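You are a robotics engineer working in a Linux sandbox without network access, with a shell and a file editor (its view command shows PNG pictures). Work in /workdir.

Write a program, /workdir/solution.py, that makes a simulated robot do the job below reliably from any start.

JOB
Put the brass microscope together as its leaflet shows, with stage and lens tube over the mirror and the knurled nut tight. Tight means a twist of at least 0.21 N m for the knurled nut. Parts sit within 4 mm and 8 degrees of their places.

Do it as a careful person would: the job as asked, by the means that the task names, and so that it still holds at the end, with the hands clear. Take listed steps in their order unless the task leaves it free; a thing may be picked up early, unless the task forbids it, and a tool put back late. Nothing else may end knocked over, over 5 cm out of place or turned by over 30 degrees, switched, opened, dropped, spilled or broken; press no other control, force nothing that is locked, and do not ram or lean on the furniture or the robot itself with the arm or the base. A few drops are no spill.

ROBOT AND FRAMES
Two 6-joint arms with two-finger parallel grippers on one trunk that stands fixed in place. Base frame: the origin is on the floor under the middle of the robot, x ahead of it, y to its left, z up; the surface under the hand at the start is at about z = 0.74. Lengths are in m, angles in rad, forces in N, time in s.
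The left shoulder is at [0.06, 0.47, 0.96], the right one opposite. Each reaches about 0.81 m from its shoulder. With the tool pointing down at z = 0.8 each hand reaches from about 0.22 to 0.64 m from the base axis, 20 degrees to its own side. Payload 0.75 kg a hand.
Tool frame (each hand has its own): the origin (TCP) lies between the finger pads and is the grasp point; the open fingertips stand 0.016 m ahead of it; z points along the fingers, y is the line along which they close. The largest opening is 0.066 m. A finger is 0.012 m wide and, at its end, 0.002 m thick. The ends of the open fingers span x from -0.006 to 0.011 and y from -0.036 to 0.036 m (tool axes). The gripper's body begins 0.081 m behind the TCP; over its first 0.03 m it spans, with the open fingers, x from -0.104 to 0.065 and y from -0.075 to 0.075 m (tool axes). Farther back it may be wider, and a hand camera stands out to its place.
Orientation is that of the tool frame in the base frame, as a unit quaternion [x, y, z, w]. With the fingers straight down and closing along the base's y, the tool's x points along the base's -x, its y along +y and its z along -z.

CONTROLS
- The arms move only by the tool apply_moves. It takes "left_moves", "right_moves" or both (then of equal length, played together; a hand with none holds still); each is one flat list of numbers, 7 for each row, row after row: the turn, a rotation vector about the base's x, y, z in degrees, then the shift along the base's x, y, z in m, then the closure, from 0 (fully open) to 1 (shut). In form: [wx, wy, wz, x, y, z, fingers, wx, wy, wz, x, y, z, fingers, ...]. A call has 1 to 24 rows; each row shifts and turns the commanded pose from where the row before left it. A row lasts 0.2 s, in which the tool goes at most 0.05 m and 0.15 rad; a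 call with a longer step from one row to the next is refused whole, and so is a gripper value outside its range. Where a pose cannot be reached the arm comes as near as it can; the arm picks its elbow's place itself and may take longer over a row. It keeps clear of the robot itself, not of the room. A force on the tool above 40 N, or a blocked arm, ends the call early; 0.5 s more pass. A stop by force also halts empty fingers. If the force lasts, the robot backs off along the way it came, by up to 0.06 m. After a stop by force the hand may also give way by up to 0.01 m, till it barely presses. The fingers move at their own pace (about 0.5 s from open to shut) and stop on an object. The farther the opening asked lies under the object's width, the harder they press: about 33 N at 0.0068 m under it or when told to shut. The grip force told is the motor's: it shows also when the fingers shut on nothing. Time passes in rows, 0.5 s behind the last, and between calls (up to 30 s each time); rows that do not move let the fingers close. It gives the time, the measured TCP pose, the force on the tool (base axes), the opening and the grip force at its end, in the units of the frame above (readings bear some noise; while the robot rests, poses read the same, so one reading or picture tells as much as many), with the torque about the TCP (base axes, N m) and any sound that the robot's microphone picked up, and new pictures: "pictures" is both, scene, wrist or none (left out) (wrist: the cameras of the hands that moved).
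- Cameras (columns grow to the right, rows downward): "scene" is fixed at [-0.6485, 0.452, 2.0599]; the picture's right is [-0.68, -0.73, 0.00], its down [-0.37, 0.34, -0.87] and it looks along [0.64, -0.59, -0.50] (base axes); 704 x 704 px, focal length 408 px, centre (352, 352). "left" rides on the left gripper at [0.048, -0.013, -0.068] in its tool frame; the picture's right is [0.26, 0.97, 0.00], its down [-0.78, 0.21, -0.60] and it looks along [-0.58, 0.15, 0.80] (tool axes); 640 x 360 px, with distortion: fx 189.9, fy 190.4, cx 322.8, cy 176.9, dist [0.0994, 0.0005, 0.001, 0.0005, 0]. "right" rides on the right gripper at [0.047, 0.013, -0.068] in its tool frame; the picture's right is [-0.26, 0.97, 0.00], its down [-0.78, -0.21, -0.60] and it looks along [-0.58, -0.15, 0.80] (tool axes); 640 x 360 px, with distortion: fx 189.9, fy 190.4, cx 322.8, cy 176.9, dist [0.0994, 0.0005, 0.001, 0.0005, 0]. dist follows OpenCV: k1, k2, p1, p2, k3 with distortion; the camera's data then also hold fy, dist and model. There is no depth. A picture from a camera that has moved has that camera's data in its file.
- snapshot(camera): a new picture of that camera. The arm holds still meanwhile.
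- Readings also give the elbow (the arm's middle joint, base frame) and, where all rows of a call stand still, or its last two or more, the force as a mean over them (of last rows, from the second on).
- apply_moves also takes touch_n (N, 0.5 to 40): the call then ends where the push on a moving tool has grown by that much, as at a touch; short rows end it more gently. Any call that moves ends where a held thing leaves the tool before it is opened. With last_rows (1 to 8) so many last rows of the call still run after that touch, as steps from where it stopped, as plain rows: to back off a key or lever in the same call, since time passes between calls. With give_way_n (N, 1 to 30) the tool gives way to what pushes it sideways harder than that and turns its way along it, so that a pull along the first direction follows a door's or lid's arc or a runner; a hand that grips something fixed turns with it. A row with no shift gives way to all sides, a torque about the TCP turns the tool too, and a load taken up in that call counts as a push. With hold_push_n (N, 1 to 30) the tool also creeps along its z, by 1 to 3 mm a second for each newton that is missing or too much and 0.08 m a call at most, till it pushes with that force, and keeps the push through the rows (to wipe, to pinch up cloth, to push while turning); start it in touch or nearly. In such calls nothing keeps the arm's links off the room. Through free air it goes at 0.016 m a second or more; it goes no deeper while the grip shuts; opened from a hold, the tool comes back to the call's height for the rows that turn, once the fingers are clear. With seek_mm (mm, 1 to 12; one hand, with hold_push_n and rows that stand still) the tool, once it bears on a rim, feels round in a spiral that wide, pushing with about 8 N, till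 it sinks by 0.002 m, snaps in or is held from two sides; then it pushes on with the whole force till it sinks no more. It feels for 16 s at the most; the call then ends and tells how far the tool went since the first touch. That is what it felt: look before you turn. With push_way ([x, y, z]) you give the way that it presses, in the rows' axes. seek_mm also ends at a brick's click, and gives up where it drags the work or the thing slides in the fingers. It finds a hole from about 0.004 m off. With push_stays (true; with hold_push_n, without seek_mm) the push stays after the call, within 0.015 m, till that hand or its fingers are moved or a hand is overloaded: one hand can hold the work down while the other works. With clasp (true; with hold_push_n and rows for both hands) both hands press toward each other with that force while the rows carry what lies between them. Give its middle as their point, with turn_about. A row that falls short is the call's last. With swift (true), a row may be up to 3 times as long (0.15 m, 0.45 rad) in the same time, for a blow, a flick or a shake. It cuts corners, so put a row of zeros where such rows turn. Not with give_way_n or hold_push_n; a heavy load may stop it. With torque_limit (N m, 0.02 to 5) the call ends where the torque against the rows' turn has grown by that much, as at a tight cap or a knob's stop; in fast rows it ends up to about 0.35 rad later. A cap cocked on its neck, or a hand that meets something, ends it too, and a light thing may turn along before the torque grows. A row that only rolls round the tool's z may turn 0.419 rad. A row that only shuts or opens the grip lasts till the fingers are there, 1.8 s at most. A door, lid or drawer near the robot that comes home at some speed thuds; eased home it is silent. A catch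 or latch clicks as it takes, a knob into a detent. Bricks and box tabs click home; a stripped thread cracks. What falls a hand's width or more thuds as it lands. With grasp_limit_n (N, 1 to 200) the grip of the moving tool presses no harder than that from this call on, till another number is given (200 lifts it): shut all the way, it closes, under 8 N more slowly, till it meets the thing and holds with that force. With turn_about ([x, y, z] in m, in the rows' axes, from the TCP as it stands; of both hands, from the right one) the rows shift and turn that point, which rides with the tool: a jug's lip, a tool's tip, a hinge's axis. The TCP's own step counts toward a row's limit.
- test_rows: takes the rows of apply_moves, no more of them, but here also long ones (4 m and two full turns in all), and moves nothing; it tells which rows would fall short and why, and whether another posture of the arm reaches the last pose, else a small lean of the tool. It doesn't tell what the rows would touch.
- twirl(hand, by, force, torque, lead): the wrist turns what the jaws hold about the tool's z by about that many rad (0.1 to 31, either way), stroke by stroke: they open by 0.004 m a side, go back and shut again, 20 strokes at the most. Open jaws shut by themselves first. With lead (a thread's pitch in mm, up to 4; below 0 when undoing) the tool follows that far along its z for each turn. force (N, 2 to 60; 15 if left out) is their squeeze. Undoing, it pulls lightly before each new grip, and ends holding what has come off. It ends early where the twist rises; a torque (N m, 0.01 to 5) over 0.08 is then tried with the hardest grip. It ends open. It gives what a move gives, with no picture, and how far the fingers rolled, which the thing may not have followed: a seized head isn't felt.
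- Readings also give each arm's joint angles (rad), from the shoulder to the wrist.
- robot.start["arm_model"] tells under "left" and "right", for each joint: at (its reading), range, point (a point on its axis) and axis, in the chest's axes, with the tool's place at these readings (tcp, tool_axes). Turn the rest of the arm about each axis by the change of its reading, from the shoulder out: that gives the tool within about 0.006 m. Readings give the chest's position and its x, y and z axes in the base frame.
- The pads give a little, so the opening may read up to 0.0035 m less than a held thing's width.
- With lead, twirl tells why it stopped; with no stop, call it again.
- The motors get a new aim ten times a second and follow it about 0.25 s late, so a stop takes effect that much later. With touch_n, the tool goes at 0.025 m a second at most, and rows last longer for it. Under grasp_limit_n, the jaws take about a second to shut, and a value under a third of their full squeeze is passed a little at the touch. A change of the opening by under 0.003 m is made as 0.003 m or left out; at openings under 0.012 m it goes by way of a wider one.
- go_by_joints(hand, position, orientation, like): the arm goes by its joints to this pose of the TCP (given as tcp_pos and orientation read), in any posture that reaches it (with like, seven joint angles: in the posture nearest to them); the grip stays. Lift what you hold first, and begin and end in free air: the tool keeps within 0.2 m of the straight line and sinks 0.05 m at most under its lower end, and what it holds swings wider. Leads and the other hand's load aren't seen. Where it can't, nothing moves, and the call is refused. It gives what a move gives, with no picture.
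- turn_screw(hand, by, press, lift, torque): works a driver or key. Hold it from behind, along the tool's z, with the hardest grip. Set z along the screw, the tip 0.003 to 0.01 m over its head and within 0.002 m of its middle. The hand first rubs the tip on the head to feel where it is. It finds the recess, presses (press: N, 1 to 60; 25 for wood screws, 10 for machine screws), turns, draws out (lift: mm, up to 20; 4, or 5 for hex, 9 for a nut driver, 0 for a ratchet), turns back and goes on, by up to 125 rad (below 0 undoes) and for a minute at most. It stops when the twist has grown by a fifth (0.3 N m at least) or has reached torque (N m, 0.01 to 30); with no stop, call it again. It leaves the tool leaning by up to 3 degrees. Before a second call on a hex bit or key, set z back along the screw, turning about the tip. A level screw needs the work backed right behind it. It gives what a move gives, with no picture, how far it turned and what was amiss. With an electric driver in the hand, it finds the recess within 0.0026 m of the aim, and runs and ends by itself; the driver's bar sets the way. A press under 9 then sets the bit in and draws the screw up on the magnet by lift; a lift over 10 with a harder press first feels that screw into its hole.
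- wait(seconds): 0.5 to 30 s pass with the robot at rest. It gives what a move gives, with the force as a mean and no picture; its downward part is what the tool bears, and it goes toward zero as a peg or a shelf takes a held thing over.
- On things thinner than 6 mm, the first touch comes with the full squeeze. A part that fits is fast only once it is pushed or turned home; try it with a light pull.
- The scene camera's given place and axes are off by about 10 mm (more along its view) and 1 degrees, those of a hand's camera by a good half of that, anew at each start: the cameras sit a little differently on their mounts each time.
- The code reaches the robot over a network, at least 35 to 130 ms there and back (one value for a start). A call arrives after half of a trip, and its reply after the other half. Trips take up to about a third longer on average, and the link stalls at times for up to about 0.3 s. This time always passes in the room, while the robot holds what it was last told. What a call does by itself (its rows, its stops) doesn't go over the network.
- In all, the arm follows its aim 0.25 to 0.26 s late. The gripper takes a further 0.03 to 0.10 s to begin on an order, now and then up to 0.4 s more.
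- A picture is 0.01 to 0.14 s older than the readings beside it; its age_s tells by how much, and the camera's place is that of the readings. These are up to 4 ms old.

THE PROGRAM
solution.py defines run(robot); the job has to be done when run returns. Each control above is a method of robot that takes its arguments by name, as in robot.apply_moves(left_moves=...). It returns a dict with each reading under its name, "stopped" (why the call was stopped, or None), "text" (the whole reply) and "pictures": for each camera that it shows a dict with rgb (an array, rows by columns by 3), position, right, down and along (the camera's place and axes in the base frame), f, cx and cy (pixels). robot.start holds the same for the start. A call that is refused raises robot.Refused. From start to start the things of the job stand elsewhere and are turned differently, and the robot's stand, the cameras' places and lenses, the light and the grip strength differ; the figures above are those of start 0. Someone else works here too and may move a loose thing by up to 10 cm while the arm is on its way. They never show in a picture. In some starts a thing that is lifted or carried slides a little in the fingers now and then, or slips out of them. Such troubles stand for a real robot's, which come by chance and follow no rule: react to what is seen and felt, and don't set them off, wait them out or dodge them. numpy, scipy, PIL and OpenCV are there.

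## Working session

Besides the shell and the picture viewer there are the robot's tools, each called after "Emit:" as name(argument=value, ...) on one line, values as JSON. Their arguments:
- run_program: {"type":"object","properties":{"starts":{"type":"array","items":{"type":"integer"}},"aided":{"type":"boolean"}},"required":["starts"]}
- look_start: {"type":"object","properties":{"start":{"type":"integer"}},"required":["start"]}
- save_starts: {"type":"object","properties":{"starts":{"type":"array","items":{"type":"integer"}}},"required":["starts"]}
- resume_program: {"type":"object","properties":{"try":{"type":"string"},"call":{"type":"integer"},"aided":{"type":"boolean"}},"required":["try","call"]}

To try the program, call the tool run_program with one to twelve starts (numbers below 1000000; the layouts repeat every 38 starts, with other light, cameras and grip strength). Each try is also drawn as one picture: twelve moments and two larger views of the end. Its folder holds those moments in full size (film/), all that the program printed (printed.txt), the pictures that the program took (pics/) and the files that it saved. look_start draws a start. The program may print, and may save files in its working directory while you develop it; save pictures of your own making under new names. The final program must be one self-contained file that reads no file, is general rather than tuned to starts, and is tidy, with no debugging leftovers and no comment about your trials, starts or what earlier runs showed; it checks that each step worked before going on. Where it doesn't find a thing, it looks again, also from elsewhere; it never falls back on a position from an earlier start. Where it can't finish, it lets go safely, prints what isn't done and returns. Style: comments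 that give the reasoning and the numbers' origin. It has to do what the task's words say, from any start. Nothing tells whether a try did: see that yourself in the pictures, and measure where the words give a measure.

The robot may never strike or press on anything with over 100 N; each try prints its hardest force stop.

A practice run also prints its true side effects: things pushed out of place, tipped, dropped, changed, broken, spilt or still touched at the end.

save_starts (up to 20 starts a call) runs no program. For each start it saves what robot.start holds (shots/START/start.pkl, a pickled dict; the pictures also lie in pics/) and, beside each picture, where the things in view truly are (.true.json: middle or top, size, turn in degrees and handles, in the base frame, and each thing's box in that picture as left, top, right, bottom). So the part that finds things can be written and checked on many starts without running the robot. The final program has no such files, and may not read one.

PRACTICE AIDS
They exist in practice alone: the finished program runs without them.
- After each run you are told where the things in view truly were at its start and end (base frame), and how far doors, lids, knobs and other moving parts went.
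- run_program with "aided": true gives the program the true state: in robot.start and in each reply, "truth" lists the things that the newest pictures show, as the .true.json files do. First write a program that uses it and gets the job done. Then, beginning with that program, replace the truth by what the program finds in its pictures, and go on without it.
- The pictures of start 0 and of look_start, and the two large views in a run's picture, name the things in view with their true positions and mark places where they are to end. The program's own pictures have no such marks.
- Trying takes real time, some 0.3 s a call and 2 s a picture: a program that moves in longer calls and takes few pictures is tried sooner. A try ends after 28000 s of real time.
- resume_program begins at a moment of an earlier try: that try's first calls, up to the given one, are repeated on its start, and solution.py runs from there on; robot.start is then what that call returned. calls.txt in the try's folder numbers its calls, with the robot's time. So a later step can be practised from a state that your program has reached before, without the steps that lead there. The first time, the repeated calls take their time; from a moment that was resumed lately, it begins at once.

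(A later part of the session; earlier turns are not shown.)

```bash
cd /workdir; ls; ls dev; wc -l src/*.py; cat dev/build.sh; cat dev/rec.py; cat dev/main.py
```

```text
dev
pics
runs
shots
solution.py
src
start0
P.json
Pnew.json
bench.py
bias_test.py
build.sh
bundle.py
cache_views.py
calls.py
crop.py
crops.py
dims.py
drop_test.py
dropsim.py
e1.py
e10.py
e11.py
e12.py
e13.py
e14.py
e2.py
e3.py
e4.py
e5.py
e6.py
e7.py
e8.py
e9.py
elbow.py
env.py
env2.py
held.py
ins.py
kin.py
layouts.py
lib0.py
lib1.py
logpics.py
main.py
maps.py
mirror_test.py
models.py
mont.py
myaw.py
offline.py
over.py
plansim.py
rec.py
refind.py
rep.sh
samples.npy
samples.py
scores.py
slidetest.py
src_v1
src_v10
src_v2
src_v3
src_v4
src_v5
src_v6
src_v7
src_v8
src_v9
strokes.py
sub.py
track.py
zoom.py
    98 src/a_math.py
   139 src/b_solid.py
   254 src/c_view.py
   133 src/d_parts.py
   115 src/e_arm.py
   116 src/f_belief.py
   251 src/g_hand.py
   448 src/h_plan.py
   147 src/i_find.py
   388 src/j_sight.py
   461 src/k_job.py
  2550 total
cd /workdir; cat src/[a-z]_*.py dev/rec.py dev/${1:-main}.py > solution.py; python3 -m py_compile solution.py && rm -rf __pycache__ && wc -l solution.py


# ---- development only
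import pickle, time
TN={'foot':'microscope foot','stage':'microscope stage','column':'brass column','arm':'microscope arm','nut':'knurled nut','tube':'lens tube','eyepiece':'black eyepiece','mirror':'swivel mirror','block':'optics block'}
np.set_printoptions(precision=2,suppress=True,linewidth=200)
U=np.array([57.3,57.3,57.3,1e3,1e3,1e3])
import builtins
def print(*a):
    with open('dbg.txt','a') as f: builtins.print(*a,file=f)
class Rec:
    def __init__(s,robot):
        s.robot=robot; s.start=robot.start; s.Refused=robot.Refused; s.log=[('start',{},robot.start,'')]; s.tag=''; s.T={}; s.note(robot.start); s.fits=[]; s.last=robot.start
    def true(s,n):
        t=s.T.get(TN[n]); return t and f"[{n} {t['centre']} {t['yaw']:.0f} t{t['tilt']}]"
    def note(s,r): s.T.update({t['name']:t for t in r.get('truth',[])})
    def __getattr__(s,name):
        def f(**kw):
            r=getattr(s.robot,name)(**kw); s.log.append((name,kw,r,s.tag)); s.note(r); s.last=r
            if r.get('sound'): print('   SOUND',len(s.log)-1,r['sound'])
            if r.get('stopped') or any('reach' in k for k in r): print('   STOP',len(s.log)-1,name,r.get('stopped'),[r[k] for k in r if 'reach' in k])
            return r
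        return f
    def save(s):
        pickle.dump(s.log,open('log.pkl','wb')); pickle.dump(s.fits,open('fits.pkl','wb'))
def true_pose(name,t):
    off={'foot':43.1,'stage':39.6,'arm':32.1}.get(name,0)*MM
    c=np.array(t['centre']); c[2]=0.74 if name!='mirror' and abs(t['foot_top_z'][0]-0.74)<0.0015 else t['foot_top_z'][0]
    return pose(rot(z=(t['yaw']-90)*DEG),c)@shift(-off)

def run(robot):
    import traceback
    R=Rec(robot); job=Job(R); R.states=[]
    fit0=job.fit
    def fit(view,name,*a):
        f=fit0(view,name,*a)
        if f.count>0: R.fits.append((len(R.log)-1,view.side,name,f.outline.pixels.astype(np.float32),f.hits.astype(np.float32),f.score,f.surprise,bool(a)))
        return f
    job.fit=fit
    reg0=job.register
    def register(view,*a):
        out=reg0(view,*a); b=job.belief
        R.states.append((len(R.log)-1,view.side,view.gap,{n:b.place(n) for n in b.parent},dict(b.parent),out,dict(R.T)))
        return out
    job.register=register
    t0=time.process_time()
    try:
        try: job.work(); print('DONE',len(R.log),'cpu',time.process_time()-t0); builtins.print('DONE',len(R.log))
        except (Trouble,Hopeless) as e: print('GIVEUP',e,job.undone(),job.tight); builtins.print('GIVEUP',e)
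        R.tag='finish'; job.finish()
    except Exception: print(traceback.format_exc()); builtins.print('CRASH')
    finally: R.save(); pickle.dump(R.states,open('states.pkl','wb'))
```

```bash
cd /workdir; cat src/k_job.py | head -420
```

```text
# ------------------------------------------------------------------ the job
GRIP_FORCE = 30  # N
PACE = 4 * MM  # a step on the way into a hole
# N m beyond the wrist's friction. The job asks for 0.21, and the readings waver by about 0.06.
TWIST = 0.32
PITCH = 1.25 * MM
STROKE = 240 * DEG  # the knurl has twelve flats, so each stroke meets them as the last one left them
OVER_NUT = 19 * MM  # this much above their grip, the fingertips are 1 cm clear of the nut
DRAG = 11  # N, the foot's friction on the table
ANY_TURN = np.inf
# The fingertips round either upright of the mirror's yoke, in the foot's frame. At this lean the
# fingers pass 5 mm under the stage and over the foot, and the camera stays 1 cm above the table.
YOKE_GRIPS = [pose(aimed(60 * DEG, side * np.pi / 2), np.array([OPTICAL_AXIS, side * 15, 25.5]) * MM) @ shift(*-FINGERTIP)
              for side in (1, -1)]
YOKE_OPENING = 32 * MM  # an upright is 11.4 mm wide, and 20 degrees take it 6 mm aside


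class Job(Sight):
    def __init__(self, robot):
        super().__init__(robot)
        self.foot_placed = self.tight = self.mirror_seen = False
        self.moves = collections.Counter()
        self.twists = []  # what the nut has held against in each stroke

    def fetch(self, move):
        hand, name, hold, belief = move.hand, move.name, move.grip.hold, self.belief
        tool = move.start.place @ move.grip.tool
        grip = inv(belief.place(name)) @ tool
        self.go(hand, raised(tool, self.scene().lift_for(name)), hold.opening)
        for height, tolerance in ((15 * MM, 2.5 * MM), (0, 1.2 * MM)):
            self.look(hand, name)
            if norm((belief.place(name) @ grip - tool)[:3, 3]) > 12 * MM:
                raise Trouble(f"the {name} has been moved")
            off = hand.steer(raised(belief.place(name) @ grip, height), tolerance)
        if norm(off[:2]) > 4 * MM or off[2] > 5.5 * MM:
            raise Trouble(f"the fingers didn't get round the {name}", name)
        if hold.pinch[2] < 6 * MM:
            # A plate is thinner than the hand's height is sure.
            hand.sink(belief.place(name) @ grip)
        elif off[2] > 1.5 * MM:
            # The fingertips may stand on the table, and would stick there.
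            hand.relax()
        hand.shut(GRIP_FORCE)
        if not min(each.width for each in PARTS[name].holds) - 5 * MM < hand.gap < hold.width + 4 * MM:
            hand.set_gap(hold.opening)
            raise Trouble(f"the fingers missed the {name}", name)
        hand.holds, hand.hold = name, hold
        belief.hang(name, hand.side)
        # The pads bring the part to their middle and square it up.
        belief.local[name] = shift(y=-apply(belief.local[name], hold.pinch)[1]) @ belief.local[name]
        belief.loosen(name, in_pads(belief.local[name], (2, 0.7, 8 if hold.risk else 2), (0.5, 2, 0.5)))
        self.look(hand)

    def lift(self, hand):
        if hand.low:
            hand.rise(self.scene().lift_for(hand.holds))
            self.look(hand)

    def release(self, hand, onto):
        name, belief = hand.holds, self.belief
        hand.holds = None
        if onto is None:
            self.stand(name, belief.place(name))
        else:
            belief.hang(name, onto)
            belief.loosen(name, spread(1.5 * DEG, 1 * MM))
        hand.set_gap(hand.hold.opening)
        hand.rise(self.scene().lift_for(name) if name == "foot" else HOVER)
        self.look(hand, name)

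    def slide(self, hand, goal):
        """Drag the foot over the table bit by bit, as long as the post stays between the pads."""
        belief, force, lead = self.belief, DRAG, hand.lead
        for _ in range(12):
            before = belief.place("foot")
            hand.drag(goal @ inv(belief.local["foot"]), force, lead)
            belief.loosen("foot", in_pads(belief.local["foot"], (1, 1, 2), (2, 0.3, 2)))
            belief.know(None, "foot", belief.place("foot") @ shift(z=TABLE - belief.place("foot")[2, 3]), ANY_TURN, (np.inf, np.inf, MM))
            self.look(hand)
            left, gone = (norm((belief.place("foot") - place)[:2, 3]) for place in (goal, before))
            crept = norm(apply(inv(belief.local["foot"]), FINGERTIP - (0, 0, PARTS["foot"].holds[0].depth))[:2])
            print('   drag', len(self.robot.log), f'left {left*1000:.1f} gone {gone*1000:.1f} crept {crept*1000:.1f} force {force}', self.robot.true('foot')) #DBG
            if left < 16 * MM or crept > 4.5 * MM:
                break
            if gone < 10 * MM:
                force = min(force + 3, 2 * DRAG)
        hand.relax()
        self.release(hand, None)

    def set_down(self, hand, place):
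        name, belief = hand.holds, self.belief
        self.lift(hand)
        self.go(hand, raised(place, 30 * MM) @ inv(belief.local[name]))
        self.look(hand)
        tool = place @ inv(belief.local[name])
        hand.steer(raised(tool, 5 * MM), 2.5 * MM)
        hand.sink(tool, tool[2, 3] + 4 * MM)
        self.release(hand, None)

    def insert(self, hand, base, seat):
        """Let the held part down into its seat, a pose in the base's frame."""
        name, belief = hand.holds, self.belief
        part, holder = PARTS[name], "block" if base == "block" else "foot"

        def off():
            return change_from(belief.place(base) @ seat, belief.place(name))[3:]

        def tool(height, aim=(0, 0, 0)):
            return belief.place(base) @ seat @ pose(rot(z=aim[2]), (*aim[:2], height)) @ inv(belief.local[name])

        if norm(off()[:2]) < 3 * MM and off()[2] < part.snug - 3 * MM:
            hand.steer(tool(off()[2]), point=belief.local[name][:3, 3])
        else:
            self.lift(hand)
            self.go(hand, tool(part.travel + ABOVE_ENTRY))
            self.look(hand, holder)
            self.mind_misses(2, [name])
            if norm(hand.steer(tool(part.travel + 21 * MM), 2.5 * MM, belief.local[name][:3, 3])) > 12 * MM:
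                raise Trouble(f"the {name} didn't get over its place")
            # A joint's friction turns with its way, so the hand runs true only after a few equal steps.
            for level in (14 * MM, 6 * MM):
                for _ in range(8):
                    if off()[2] > part.travel + level:
                        hand.step(tool(off()[2]), tool(off()[2] - PACE))
                        print('     pre', len(self.robot.log), off() * 1000 - (0, 0, part.travel * 1000), hand.lag * 1000) #DBG
                if level > 10 * MM:
                    self.look(hand, holder)
        aim = last = np.zeros(3)
        stalls, push, play, grip = 0, PACE, np.full(2, 2.5 * MM), belief.local[name]
        for _ in range(90):
            height = off()[2]
            if norm(off()[:2]) > 9 * MM or height < -THREAD - 2 * MM:
                raise Trouble(f"the {name} has missed its place")
            hand.step(tool(height, last), tool(height, aim), push=push)
            sunk, inside, last = height - off()[2], off()[2] < part.snug - 3 * MM, aim
            print('     ', len(self.robot.log), stalls, off() * 1000, aim * 1000, 'push %.1f' % (push * 1000)) #DBG
            # Some 3 N on a rim, and 6 N in the hole.
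            push = np.clip(push + 0.6 * (PACE * (1 + 0.5 * inside) - sunk), 2 * MM, (20 if inside else 10) * MM)
            if sunk > 0.8 * MM:
                if inside:
                    belief.know(base, name, seat @ shift(z=off()[2]), ANY_TURN, (0.5 * MM, 0.5 * MM, np.inf))
                    aim = last = np.zeros(3)
                    stalls = 0
                continue
            if height < 3 * MM and push > 7 * MM:
                break
            if stalls % 10 == 2:
                if abs(height - part.snug) < 2.5 * MM:
                    belief.know(base, name, seat @ shift(z=part.snug), ANY_TURN, (np.inf, np.inf, 0.5 * MM))
                self.look(hand)
                if not inside and np.arccos(min(1, grip[:3, 2] @ belief.local[name][:3, 2])) > 5 * DEG:
                    raise Trouble(f"the {name} has tipped between the pads")
            # It stands on a rim or has jammed: try round the hole's likely place, and rock a square hole.
            reach = 0.45 * MM * np.sqrt(min(stalls, 5))
            aim = np.array([reach * np.cos(2.4 * stalls), reach * np.sin(2.4 * stalls), 0 if part.round else 2 * DEG * np.sin(1.3 * stalls)])
            stalls += 1
            if stalls > 3 and stalls % 2:
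                # Friction may hold the tool against such small steps. So also rub in ever wider circles,
                # with the command farther out by the play that friction leaves.
                wanted = 0.2 * MM * (stalls % 20)
                went = hand.rub(wanted + play)
                print('       rub', len(self.robot.log), f'{wanted * 1000:.1f}', play * 1000, went * 1000, off() * 1000) #DBG
                play = np.clip(play + (wanted - went) / 2 + 0.7 * MM * (went < 0.3 * MM), 0, 9 * MM)
            if stalls > 35:
                break
        if off()[2] > 3 * MM:
            raise Trouble(f"the {name} didn't go in")
        hand.relax()
        self.release(hand, holder)

    def carry_out(self, move):
        hand, name, belief = move.hand, move.name, self.belief
        # A round part was planned for as if it stood turned towards the hand.
        end = move.end.place @ inv(move.start.place) @ belief.place(name)
        base = {"seat": PARTS[name].base, "block": "block", "table": None}[move.onto]
        seat = inv(belief.place(base)) @ end
        if move.onto == "seat":
            seat = shift(*(PARTS[name].seat - PARTS[base].seat)[:3, 3]) @ about(2, heading(seat))
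        if not hand.holds:
            self.fetch(move)
        if name == "foot":
            self.slide(hand, end)
        elif base is None:
            self.set_down(hand, end)
        else:
            self.insert(hand, base, seat)

    def thread_left(self):
        return self.belief.between("foot", "nut")[0][2, 3] - PARTS["nut"].seat[2, 3] + THREAD

    def over_nut(self, hand, roll):
        """The tool with the pads' middle on the screw, and its last joint `roll` clockwise from the middle of its range."""
        tool = self.belief.place("foot") @ shift(z=self.belief.between("foot", "nut")[0][2, 3]) @ TURNING_GRIP.tool
        return tool @ about(2, roll - hand.roll_angle(hand.joints_for(tool))) @ shift(-PAD_MIDDLE)

    def take_nut(self, hand):
        """Turn back above the nut, where the hand's drift does no harm, and come down on it; returns the wrist's friction."""
        hand.roll(-STROKE / 2 - 0.15 - hand.roll_angle(hand.joints))
        friction = np.median([hand.wind(0.03) for _ in range(5)])
        self.look(hand, "nut")
        if norm((self.over_nut(hand, -STROKE / 2) - hand.place)[:2, 3]) > 12 * MM:
            raise Trouble("the foot has been moved")
        hand.steer(raised(self.over_nut(hand, -STROKE / 2), 9 * MM), 1.5 * MM)
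        self.look(hand)
        off = hand.steer(self.over_nut(hand, -STROKE / 2))
        print('   round nut', len(self.robot.log), off * 1000, 'left %.1f' % (self.thread_left() * 1000), 'friction %.2f' % friction, self.robot.true('nut'), self.robot.true('foot')) #DBG
        if norm(off[:2]) > 3 * MM or not -4 * MM < off[2] < 5.5 * MM:
            raise Trouble("the fingers didn't get round the nut")
        return friction

    def stroke(self, hand):
        """One stroke with the hardest grip; returns the greatest twist that the nut held against.

        Once the nut bears, the twist grows by about 0.015 N m a degree, and from about 0.45 N m
        on the foot turns along. So the last millimetre of the thread goes in small steps."""
        belief, friction = self.belief, self.take_nut(hand)
        lead, start = hand.lead, hand.roll_angle(hand.joints)
        hand.shut(200)
        # The pads give by up to 3.5 mm.
        if not -4.5 * MM < hand.gap - TURNING_GRIP.hold.width < 4 * MM:
            raise Trouble("the fingers missed the nut", "nut")
        gap, axis, left, twists = hand.gap, apply(hand.place, (PAD_MIDDLE, 0, 0)), self.thread_left(), [0.0, 0.0]
        while hand.roll_angle(hand.command_joints) < STROKE / 2 - 0.01 and np.mean(twists[-2:]) < TWIST and len(twists) < 120:
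            step = 0.035 if max(twists[-2:]) > 0.12 else 0.1 if left < 1.7 * MM else STROKE / 6
            twists.append(hand.wind(min(step, STROKE / 2 - hand.roll_angle(hand.command_joints))) - friction)
            drift = apply(hand.place, (PAD_MIDDLE, 0, 0)) - axis
            # From the knurl's corners to its flats the opening shrinks by 1 mm; any more, and the nut is leaving the pads.
            if hand.halted or hand.gap < gap - 1.6 * MM or norm(drift[:2]) > 5 * MM:
                break
        print('      stroke', len(self.robot.log), 'turned %.0f' % ((hand.roll_angle(hand.joints) - start) / DEG), np.array(twists[2:][-12:]), 'gap %.1f>%.1f' % (gap * 1000, hand.gap * 1000), 'drift', drift * 1000, self.robot.true('nut'), self.robot.true('foot')) #DBG
        # With the lead that it had before, the hand stays put when it lets go.
        hand.play(straight(hand.command, moved(hand.reading, lead))[1:])
        hand.set_gap(TURNING_GRIP.hold.opening)
        hand.rise(OVER_NUT)
        down = np.clip(PITCH * (hand.roll_angle(hand.joints) - start) / (2 * np.pi), 0, max(0, left))
        belief.local["nut"] = belief.local["nut"] @ shift(z=-down)
        belief.loosen("nut", spread(0.3 * DEG, np.array([0.2, 0.2, 0.3]) * MM))
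        belief.loosen("foot", on_level(belief.place("foot"), 1 * DEG, 1 * MM, 0, 0))
        return np.convolve(twists, (0.5, 0.5)).max()

    def tighten(self):
        belief, scene = self.belief, self.scene()
        hand = max(self.hands.values(), key=lambda hand: scene.turning_room(hand, belief.place("foot")))
        self.go(hand, raised(self.over_nut(hand, 0), HOVER), TURNING_GRIP.hold.opening)
        self.look(hand, "nut")
        hand.steer(raised(self.over_nut(hand, 0), OVER_NUT), 2 * MM)
        # The thread takes nine full strokes.
        for _ in range(20):
            self.twists.append(self.stroke(hand))
            # A weak grip may slip a little short of the aim; that will do if it shows again and again.
            self.tight = self.twists[-1] >= TWIST or sum(twist > 0.8 * TWIST for twist in self.twists) > 2
            if self.tight:
                break
        hand.rise(HOVER - OVER_NUT)
        self.look(hand, "nut")
        self.tight = self.tight and self.thread_left() < 2 * MM
        if not self.tight:
            raise Trouble("the nut doesn't get tight")

    def mirror_turn(self):
        """How far the mirror is turned on its peg, by views in under the stage; None if they don't agree."""
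        belief, turns = self.belief, []
        for hand in self.hands.values():
            foot = belief.place("foot")
            side = heading(foot) + np.sign(apply(inv(foot), hand.arm.shoulder)[1]) * np.radians([45, 115])
            for tool in self.viewpoints(hand, apply(foot, PARTS["mirror"].seat[:3, 3]), 3, np.sort(side), (0.15, 0.2), (0.14, 0.18)):
                self.go(hand, tool, FULL_GAP)
                view = self.picture(hand)
                if self.register(view):
                    fit = self.fit(view, "mirror", spread(np.array([0.5, 0.5, 12]) * DEG, 0.2 * MM))
                    print('     side view', len(self.robot.log), hand.side, f'{fit.score:.2f} {fit.count} {heading(inv(belief.place("foot")) @ view.camera @ fit.place) / DEG:.1f}', self.robot.true('mirror'), self.robot.true('foot')) #DBG
                    if fit.score > self.GOOD and fit.count > 50:
                        turns.append(heading(inv(belief.place("foot")) @ view.camera @ fit.place))
        if len(turns) > 1 and np.sum(np.abs(turns - np.median(turns)) < 3 * DEG) > len(turns) / 2:
            return np.median(turns)
        return None

    def pinch_yoke(self, error):
        """Pinch one upright of the mirror's yoke into line; `error` is the turn that such a pinch is expected to leave."""
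        belief, scene, back = self.belief, self.scene().but(mirror=shift(z=-1)), shift(z=-50 * MM)
        choices = [(scene.strain(hand, belief.place("foot") @ grip @ back, HOVER), hand, grip)
                   for hand in self.hands.values() for grip in YOKE_GRIPS
                   if all(scene.clearance(hand, hand.joints_for(tool), YOKE_OPENING) > 2 * MM
                          for tool in straight(belief.place("foot") @ grip, belief.place("foot") @ grip @ back))]
        cost, hand, grip = min(choices, key=lambda choice: choice[0], default=(np.inf, None, None))
        if cost == np.inf:
            raise Hopeless("no hand reaches the mirror to turn it back")
        # The upright stands 18.3 mm from the peg.
        grip = shift(18.3 * MM * error * np.sign(grip[1, 3])) @ grip
        self.go(hand, raised(belief.place("foot") @ grip @ back, 5 * MM), YOKE_OPENING)
        try:
            for short in (back, shift(z=-20 * MM)):
                self.look(hand)
                hand.steer(belief.place("foot") @ grip @ short, 2 * MM, stride=6 * MM)
            self.look(hand)
            if norm(hand.steer(belief.place("foot") @ grip, 0.8 * MM, FINGERTIP, 5 * MM)) < 5 * MM:
                hand.shut(8)
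        finally:
            hand.set_gap(YOKE_OPENING)
            hand.steer(belief.place("foot") @ grip @ back, 3 * MM, stride=6 * MM)

    def square_mirror(self):
        """A jolt can turn the mirror on its peg. Tells whether it was seen to stand right."""
        turn, error = self.mirror_turn(), 0
        for _ in range(4):
            if turn is None or abs(turn) < 4.5 * DEG:
                break
            self.pinch_yoke(error)
            turn = self.mirror_turn()
            error += 0.6 * np.clip(turn or 0, -8 * DEG, 8 * DEG)
        print('   mirror turn', len(self.robot.log), turn and turn / DEG, self.robot.true('mirror'), self.robot.true('foot')) #DBG
        return turn is not None and abs(turn) < 8 * DEG

    def undone(self):
        scene = self.scene()
        return [name for name in ORDER if not scene.seated(name)]

    def inspect(self):
        """Look at the finished microscope afresh from several sides; tells whether all is in place."""
        belief = self.belief
        hand = min(self.hands.values(), key=lambda hand: norm(hand.arm.shoulder - belief.place("foot")[:3, 3]))
        for name in ORDER[1:]:
            belief.loosen(name, spread(1.5 * DEG, 1 * MM))
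        self.tour(hand, apply(belief.place("foot"), (0.04, 0, 0)), 3)
        print('INSPECT', len(self.robot.log), *[f'{name[:3]} {change_from(self.scene().seat_of(name), belief.place(name)) * U}\n' for name in ORDER], dict(self.misses)) #DBG
        self.mind_misses(2)
        if self.undone():
            return False
        self.robot.tag = 'square' #DBG
        self.mirror_seen = self.square_mirror()
        return True

    def choose(self, due, scene):
        """The next move towards seating this part, or None."""
        for hand in self.hands.values():
            if hand.holds:
                return scene.plan(due) if hand.holds == due else scene.relay(hand.holds, list(scene.takes(hand.holds)))
        move = None
        # The foot can be slid only while its post is bare.
        if not self.foot_placed and self.moves["foot"] < 5 and due in ORDER[:2]:
            move = scene.plan_foot()
            self.foot_placed = move is None
        move = move or scene.plan(due)
        return move and scene.with_foresight(move, [name for name in ORDER if self.moves[name] < 3])

    def advance(self):
        """Do the next thing; False when nothing is left."""
        self.mind_misses(4)
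        if not self.covered and self.scene().seated("stage"):
            # From now on the mirror can only turn on its peg; that is seen to last.
            self.covered.add("mirror")
            self.misses["mirror"] = 0
            self.belief.add("mirror", "foot", PARTS["mirror"].seat, np.zeros((6, 6)))
        due = next(iter(self.undone()), None)
        if not self.tight and due in ("tube", "eyepiece", None) and not any(hand.holds for hand in self.hands.values()):
            self.robot.tag = 'tighten' #DBG
            self.tighten()
            return True
        if due is None:
            self.robot.tag = 'inspect' #DBG
            return not self.inspect()
        move = self.choose(due, self.scene()) or self.choose(due, self.scene().but(-5 * MM))
        if move is None or self.moves[move.name] > 9:
            raise Hopeless(f"no hand can bring the {due} to its place")
        self.moves[move.name] += 1
        self.robot.tag = move.name #DBG
        print('MOVE', len(self.robot.log), move.hand.side, move.name, move.onto, f'lean {lean_of(move.end.place @ move.grip.tool) / DEG:.0f}', difference(move.start.place, move.end.place) * U) #DBG
        move.hand.tried.append((move.name, move.grip))
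        self.carry_out(move)
        move.hand.tried.pop()
        self.confirmed.clear()
        print('  rests', change_from(self.scene().seat_of(move.name), self.belief.place(move.name)) * U if move.onto == 'seat' else difference(move.end.place, self.belief.place(move.name)) * U, self.robot.true(move.name)) #DBG
        return True

    def back_off(self, hand):
        """Take a hand up and away from what it was at."""
        if hand.holds == "foot":
            self.release(hand, None)
        elif hand.holds:
            self.lift(hand)
        elif hand.low:
            hand.set_gap(min(FULL_GAP, max(hand.gap + 8 * MM, 34 * MM)))
            hand.rise(HOVER)

    def recover(self, trouble):
        """Get clear, and find whatever is in doubt."""
        belief = self.belief
        for name in trouble.names:
            # What a part sits on may have been moved with it.
            self.doubted |= {name, belief.parent[name]} & set(PARTS)
        for hand in self.hands.values():
            if hand.slipped:
                self.doubted.add(hand.holds)
                belief.hang(hand.holds, None)
                hand.holds = None
        if "foot" in self.doubted:
            self.foot_placed = False
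        for hand in self.hands.values():
            self.back_off(hand)
            # A part that is still between the pads, but not as it was taken, is best taken anew.
            if hand.holds in self.doubted:
                self.let_go(hand)
        if self.doubted:
            self.find_again()

    def work(self):
        self.robot.tag = 'survey' #DBG
        self.survey()
        last = None
        for _ in range(20):
            try:
                if last:
                    self.robot.tag = 'recover' #DBG
                    self.recover(last)
                while self.advance():
                    pass
                return
            except Trouble as trouble:
```

```bash
cd /workdir; tail -45 src/k_job.py; cat src/g_hand.py
```

```text
                while self.advance():
                    pass
                return
            except Trouble as trouble:
                print('TROUBLE', len(self.robot.log), trouble, *[self.robot.true(name) for name in trouble.names]) #DBG
                last = trouble
        raise last

    def let_go(self, hand):
        """Put down what the hand holds, on bare table if there is a way, and else just where it is."""
        try:
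            self.back_off(hand)
            scene = self.scene()
            move = hand.holds and scene.relay(hand.holds, list(scene.takes(hand.holds)))
            if move:
                self.carry_out(move)
        except Trouble:
            pass
        if hand.holds:
            hand.holds = None
            hand.sink(hand.place, tries=40)
            self.back_off(hand)

    def finish(self):
        """Leave both hands empty and clear of the work."""
        for step in (self.let_go, self.park):
            for hand in self.hands.values():
                try:
                    step(hand)
                except Trouble as trouble:
                    print(f"While taking the hands away, {trouble}.")


def run(robot):
    job = Job(robot)
    try:
        job.work()
        print("The microscope is put together and its nut is tight.")
        if not job.mirror_seen:
            print("The mirror wasn't seen to stand square under the stage.")
    except (Trouble, Hopeless) as trouble:
        undone = [f"the {name} isn't in place" for name in job.undone()] + ["the nut isn't tight"] * (not job.tight)
        print(f"Stopped because {trouble}. Not done: {'; '.join(undone) or 'the last check'}.")
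    finally:
        job.finish()


# ------------------------------------------------------------------ moving
class Trouble(Exception):
    """A step didn't work out; `names` are the things whose places are now in doubt."""

    def __init__(self, what, *names):
        super().__init__(what)
        self.names = names


class Hopeless(Exception):
    """Trying again won't help."""


class Hand:
    """Moves one arm to true poses.

    The joints are soft (about 0.3 N for each millimetre at the tool) and have
    friction, so the command has to lead the tool. Quick moves leave an error of
    several millimetres. Near things the hand goes in short steps, each of which
    takes out most of the last one's error; that holds it to about a millimetre."""
    GAIN = 0.7
    MOST_LEAD = np.array([4 * DEG] * 3 + [12 * MM, 12 * MM, 18 * MM])  # some 5 N on anything in the way
    STIFFNESS = np.array([75, 170, 150, 65, 100, 25])  # N m per rad, from the forces read at a known lead
    HOIST = 1.5 * DEG  # the shoulder's friction: it needs this much more lead to rise than to sink

    def __init__(self, rig, side):
        self.rig, self.belief, self.side, self.arm = rig, rig.belief, side, ARMS[side]
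        self.command = None
        self.astray = False  # a row fell short, so the robot's commanded pose is only roughly known
        self.rising = False
        self.low = False  # the fingers, or what they hold, may be next to something
        self.lag = 0.0  # how far the tool trails its command when it sinks freely
        self.closure = 0.0
        self.holds = self.hold = None  # the part between the fingers, and how it was taken
        self.tried = []  # the parts and grips with which a move went wrong

    def read(self, reply):
        # The TCP's position is told more finely than the joints are.
        self.reading = self.arm.tool(np.delete(reply[self.side + "_joint angles"], 2))
        self.reading[:3, 3] = reply[self.side + "_tcp_pos"]
        self.joints = self.arm.joints(self.reading)
        self.gap = reply[self.side + "_finger_gap"]
        self.twist = self.reading[:3, 2] @ reply[self.side + "_ft_torque"]
        self.belief.set_joints(self.side, self.joints)
        self.halted = bool(reply.get("stopped"))
        if self.command is None or self.halted:
            self.command, self.rising, self.astray = self.reading, False, False
        elif any(key.startswith(self.side) and "reach" in key for key in reply):
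            self.astray = True

    @property
    def place(self):
        return self.belief.place(self.side)

    @property
    def lead(self):
        return difference(self.reading, self.command)

    @property
    def slipped(self):
        return self.holds and self.gap < min(hold.width for hold in PARTS[self.holds].holds) - 5 * MM

    @property
    def command_joints(self):
        return self.arm.joints(self.command)

    def joints_for(self, tool):
        """What the motors read when the tool truly has this pose."""
        return self.arm.joints(tool @ inv(self.belief.local[self.side])) - self.belief.offset[self.side]

    def roll_angle(self, joints):
        """The last joint's angle, clockwise as seen from the wrist."""
        return self.arm.signs[5] * joints[5]

    def hoisted(self, joints, part):
        return self.arm.tool(joints - np.multiply.outer(part, [0, self.HOIST, 0, 0, 0, 0]))

    def play(self, commands, rest=0, picture=False, **options):
        """Send commanded poses as rows, then `rest` rows that stand still."""
        commands, astray = [*commands, *[commands[-1] if len(commands) else self.command] * rest], self.astray
        for first in range(0, len(commands), 24):
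            tools = np.array([self.command, *self.arm.within_reach(np.array(commands[first:first + 24]))])
            rows = difference(tools[:-1], tools[1:]) / np.repeat([DEG, 1], 3)
            rows = np.c_[rows, np.full(len(rows), self.closure)]
            self.command = tools[-1]
            shows = "wrist" if picture and first + 24 >= len(commands) else "none"
            reply = self.rig.call("apply_moves", **{self.side + "_moves": rows.ravel().tolist()}, pictures=shows, **options)
            if reply["stopped"] or self.astray:
                break
        if self.slipped:
            raise Trouble(f"the {self.holds} slipped out of the fingers", self.holds)
        if reply["stopped"] and "torque_limit" not in options:
            raise Trouble(f"the {self.side} hand was stopped: {reply['stopped']}")
        if self.astray and not astray:
            raise Trouble(f"the {self.side} arm didn't reach a pose on its way")
        return reply

    def regain(self):
        """Give the robot a commanded pose that is known again; only for free air."""
        tool, self.astray = self.reading, False
        # If that is refused, steering has to make up for the difference.
        with contextlib.suppress(Trouble):
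            self.rig.call("go_by_joints", hand=self.side, position=tool[:3, 3].tolist(),
                          orientation=Rotation.from_matrix(tool[:3, :3]).as_quat().tolist(),
                          like=np.insert(self.joints, 2, 0).tolist())
            self.command, self.rising = self.reading if self.halted else tool, False

    def follow(self, way, pace=0.035):
        """Go quickly through these closely spaced joint positions, `pace` metres a row."""
        if self.astray:
            self.regain()
        steps = difference(self.arm.tool(way[:-1]), self.arm.tool(way[1:]))
        # A row may turn by 0.15 rad; the move starts and ends gently.
        rows = np.r_[0, np.cumsum(np.maximum(norm(steps[:, 3:]) / pace, norm(steps[:, :3]) / 0.115))]
        speed = np.r_[0.25, 0.6, np.ones(int(rows[-1])), 0.6, 0.25]
        marks = np.r_[0, np.cumsum(speed)] / speed.sum() * rows[-1]
        aims = np.array([np.interp(marks, rows, angles) for angles in way.T]).T
        # The present lead fades on the way, and the shoulder gets its own wherever it has to rise.
        lead = difference(self.arm.tool(aims[0]), self.command)
        commands, hoist = [], 0.0
        for number, (before, aim) in enumerate(zip(aims, aims[1:]), 1):
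            hoist = np.clip(hoist + np.clip((before[1] - aim[1]) / DEG, -0.34, 0.34), 0, 1)
            commands.append(moved(self.hoisted(aim, hoist), lead * max(0, 1 - number / 4)))
        self.rising, self.lag = hoist > 0.5, 0.0
        self.play(commands, rest=2)

    def step(self, aim, onward, gain=GAIN, most_lead=MOST_LEAD, push=None):
        """Move the command on from one true pose to the next, and towards `aim` by a part of the error there.

        With `push`, the height isn't steered: the command lies that much lower than free sinking needs."""
        aim, onward = self.joints_for(np.array([aim, onward]))
        before, self.low = self.reading, True
        lead = difference(self.hoisted(aim, self.rising), self.command) + gain * difference(before, self.arm.tool(aim))
        goal = self.arm.tool(onward)
        climb = (goal - before)[2, 3]
        self.rising = push is None and climb > (-1.5 * MM if self.rising else 4 * MM)
        lead = np.clip(lead, -most_lead, most_lead)
        if push is not None:
            lead[5] = -climb - self.lag - push
        self.play(straight(self.command, moved(self.hoisted(onward, self.rising), lead), 5 * MM, 1.5 * DEG)[1:])
        if push is None and (before - self.reading)[2, 3] > 2.5 * MM:
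            self.lag += 0.6 * ((self.reading - self.command)[2, 3] - self.lag)

    def steer(self, goal, tolerance=1.2 * MM, point=(0, 0, 0), stride=10 * MM, tries=8, **options):
        """Straight to a true pose nearby, till `point` of the tool's frame is within `tolerance` sideways."""
        way = straight(self.place, goal, stride, 10 * DEG)
        for aim, onward in zip(way, way[1:]):
            self.step(aim, onward, **options)
        for _ in range(tries):
            off = apply(goal, point) - apply(self.place, point)
            # Friction in the shoulder makes the height the least exact, and the hardest to win back.
            if max(norm(off[:2]), -off[2] / 1.5, off[2] / 3.5, norm(difference(self.place, goal)[:3]) / 12) < tolerance:
                break
            self.step(goal, goal, **options)
        return apply(self.place, point) - apply(goal, point)

    def sink(self, tool, lowest=np.inf, tries=8):
        """Down along the upright through this true pose till something bears the hand, and at least to this height."""
        for _ in range(tries):
            height = self.place[2, 3]
            self.step(tool, tool, push=8 * MM)
            if height - self.place[2, 3] < 0.8 * MM and height < lowest:
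                break
        self.relax()

    def rub(self, reach):
        """Take the command once round an ellipse with these half axes, along and across the arm, or till the tool sinks.

        Returns how far the tool followed along either axis."""
        middle, axes, visited = self.command, rot(z=self.arm.signs[0] * self.joints[0])[:, :2], [self.reading[:3, 3]]
        for quarter in range(5):
            angles = np.pi / 2 * (quarter - np.array([0.5, 0]))
            self.play([shift(*axes @ (reach * (np.cos(angle), np.sin(angle)))) @ middle for angle in angles])
            visited.append(self.reading[:3, 3])
            if visited[0][2] - visited[-1][2] > 1.5 * MM:
                break
        self.play([middle])
        return np.ptp(visited @ axes, axis=0) / 2

    def relax(self):
        self.step(self.place, self.place, push=0)

    def rise(self, height):
        """Straight up, slowly at first while the fingers may still be next to something."""
        start = self.place
        marks = [0, *np.arange(5 * MM, min(height, 20 * MM), 7 * MM), *np.arange(30 * MM, height, 20 * MM), height]
        for low, high in zip(marks, marks[1:]):
            self.step(raised(start, low), raised(start, high))
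        for _ in range(4):
            if (self.place - start)[2, 3] > height - 5 * MM:
                break
            self.step(raised(start, height), raised(start, height))
        self.low = False

    def drag(self, goal, force, lead):
        """Pull something heavy up to 30 mm towards a true pose, and go back to the `lead` that puts no load on it.

        Each joint leads by its share of the force."""
        way = straight(self.place, goal, 5 * MM, 1.5 * DEG)[:7]
        pull = force * (goal - self.place)[:3, 3] / norm((goal - self.place)[:3, 3])
        commands = [self.command]
        for tool, joints in zip(way, self.joints_for(way)):
            torques = self.arm.slopes(joints)[3:].T @ tool[:3, :3].T @ pull
            commands += [*straight(commands[-1], moved(self.arm.tool(joints + torques / self.STIFFNESS), lead), 8 * MM)[1:]]
        self.play(commands[1:], rest=1)
        self.play(straight(self.command, moved(self.reading, lead), 10 * MM)[1:])

    def roll(self, angle):
        """Turn quickly about the tool's own axis; such a row may have 0.419 rad."""
        self.play(self.command @ about(2, np.linspace(0, angle, 2 + int(abs(angle) / 0.4))[1:]), rest=1)

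    def wind(self, angle):
        """Turn clockwise about the pads' middle; returns the twist that this took, with the wrist's own friction."""
        turns = about(2, np.linspace(0, angle, 2 + int(angle / 0.14))[1:])
        self.play(self.command @ shift(PAD_MIDDLE) @ turns @ shift(-PAD_MIDDLE), rest=1, torque_limit=0.25)
        return -self.twist

    def set_gap(self, gap, **options):
        self.closure = float(np.clip(1 - gap / FULL_GAP, 0, 1))
        self.play([], rest=2, **options)

    def shut(self, force):
        self.set_gap(0, grasp_limit_n=force)
        self.play([], rest=3)


class Rig:
    """The robot, and what is believed about it and the parts."""

    def __init__(self, robot):
        self.robot = robot
        self.belief = Belief()
        self.hands = {side: Hand(self, side) for side in SIDES}
        for hand in self.hands.values():
            hand.read(robot.start)

    def call(self, name, **arguments):
        try:
            reply = getattr(self.robot, name)(**arguments)
        except self.robot.Refused as refusal:
            raise Trouble(f"a move was refused ({refusal})") from None
        for hand in self.hands.values():
            hand.read(reply)
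        return reply

    def picture(self, hand):
        view = View(hand.play([], rest=1, picture=True)["pictures"][hand.side])
        view.side, view.joints, view.gap = hand.side, hand.joints, round(hand.gap / MM)
        return view
```

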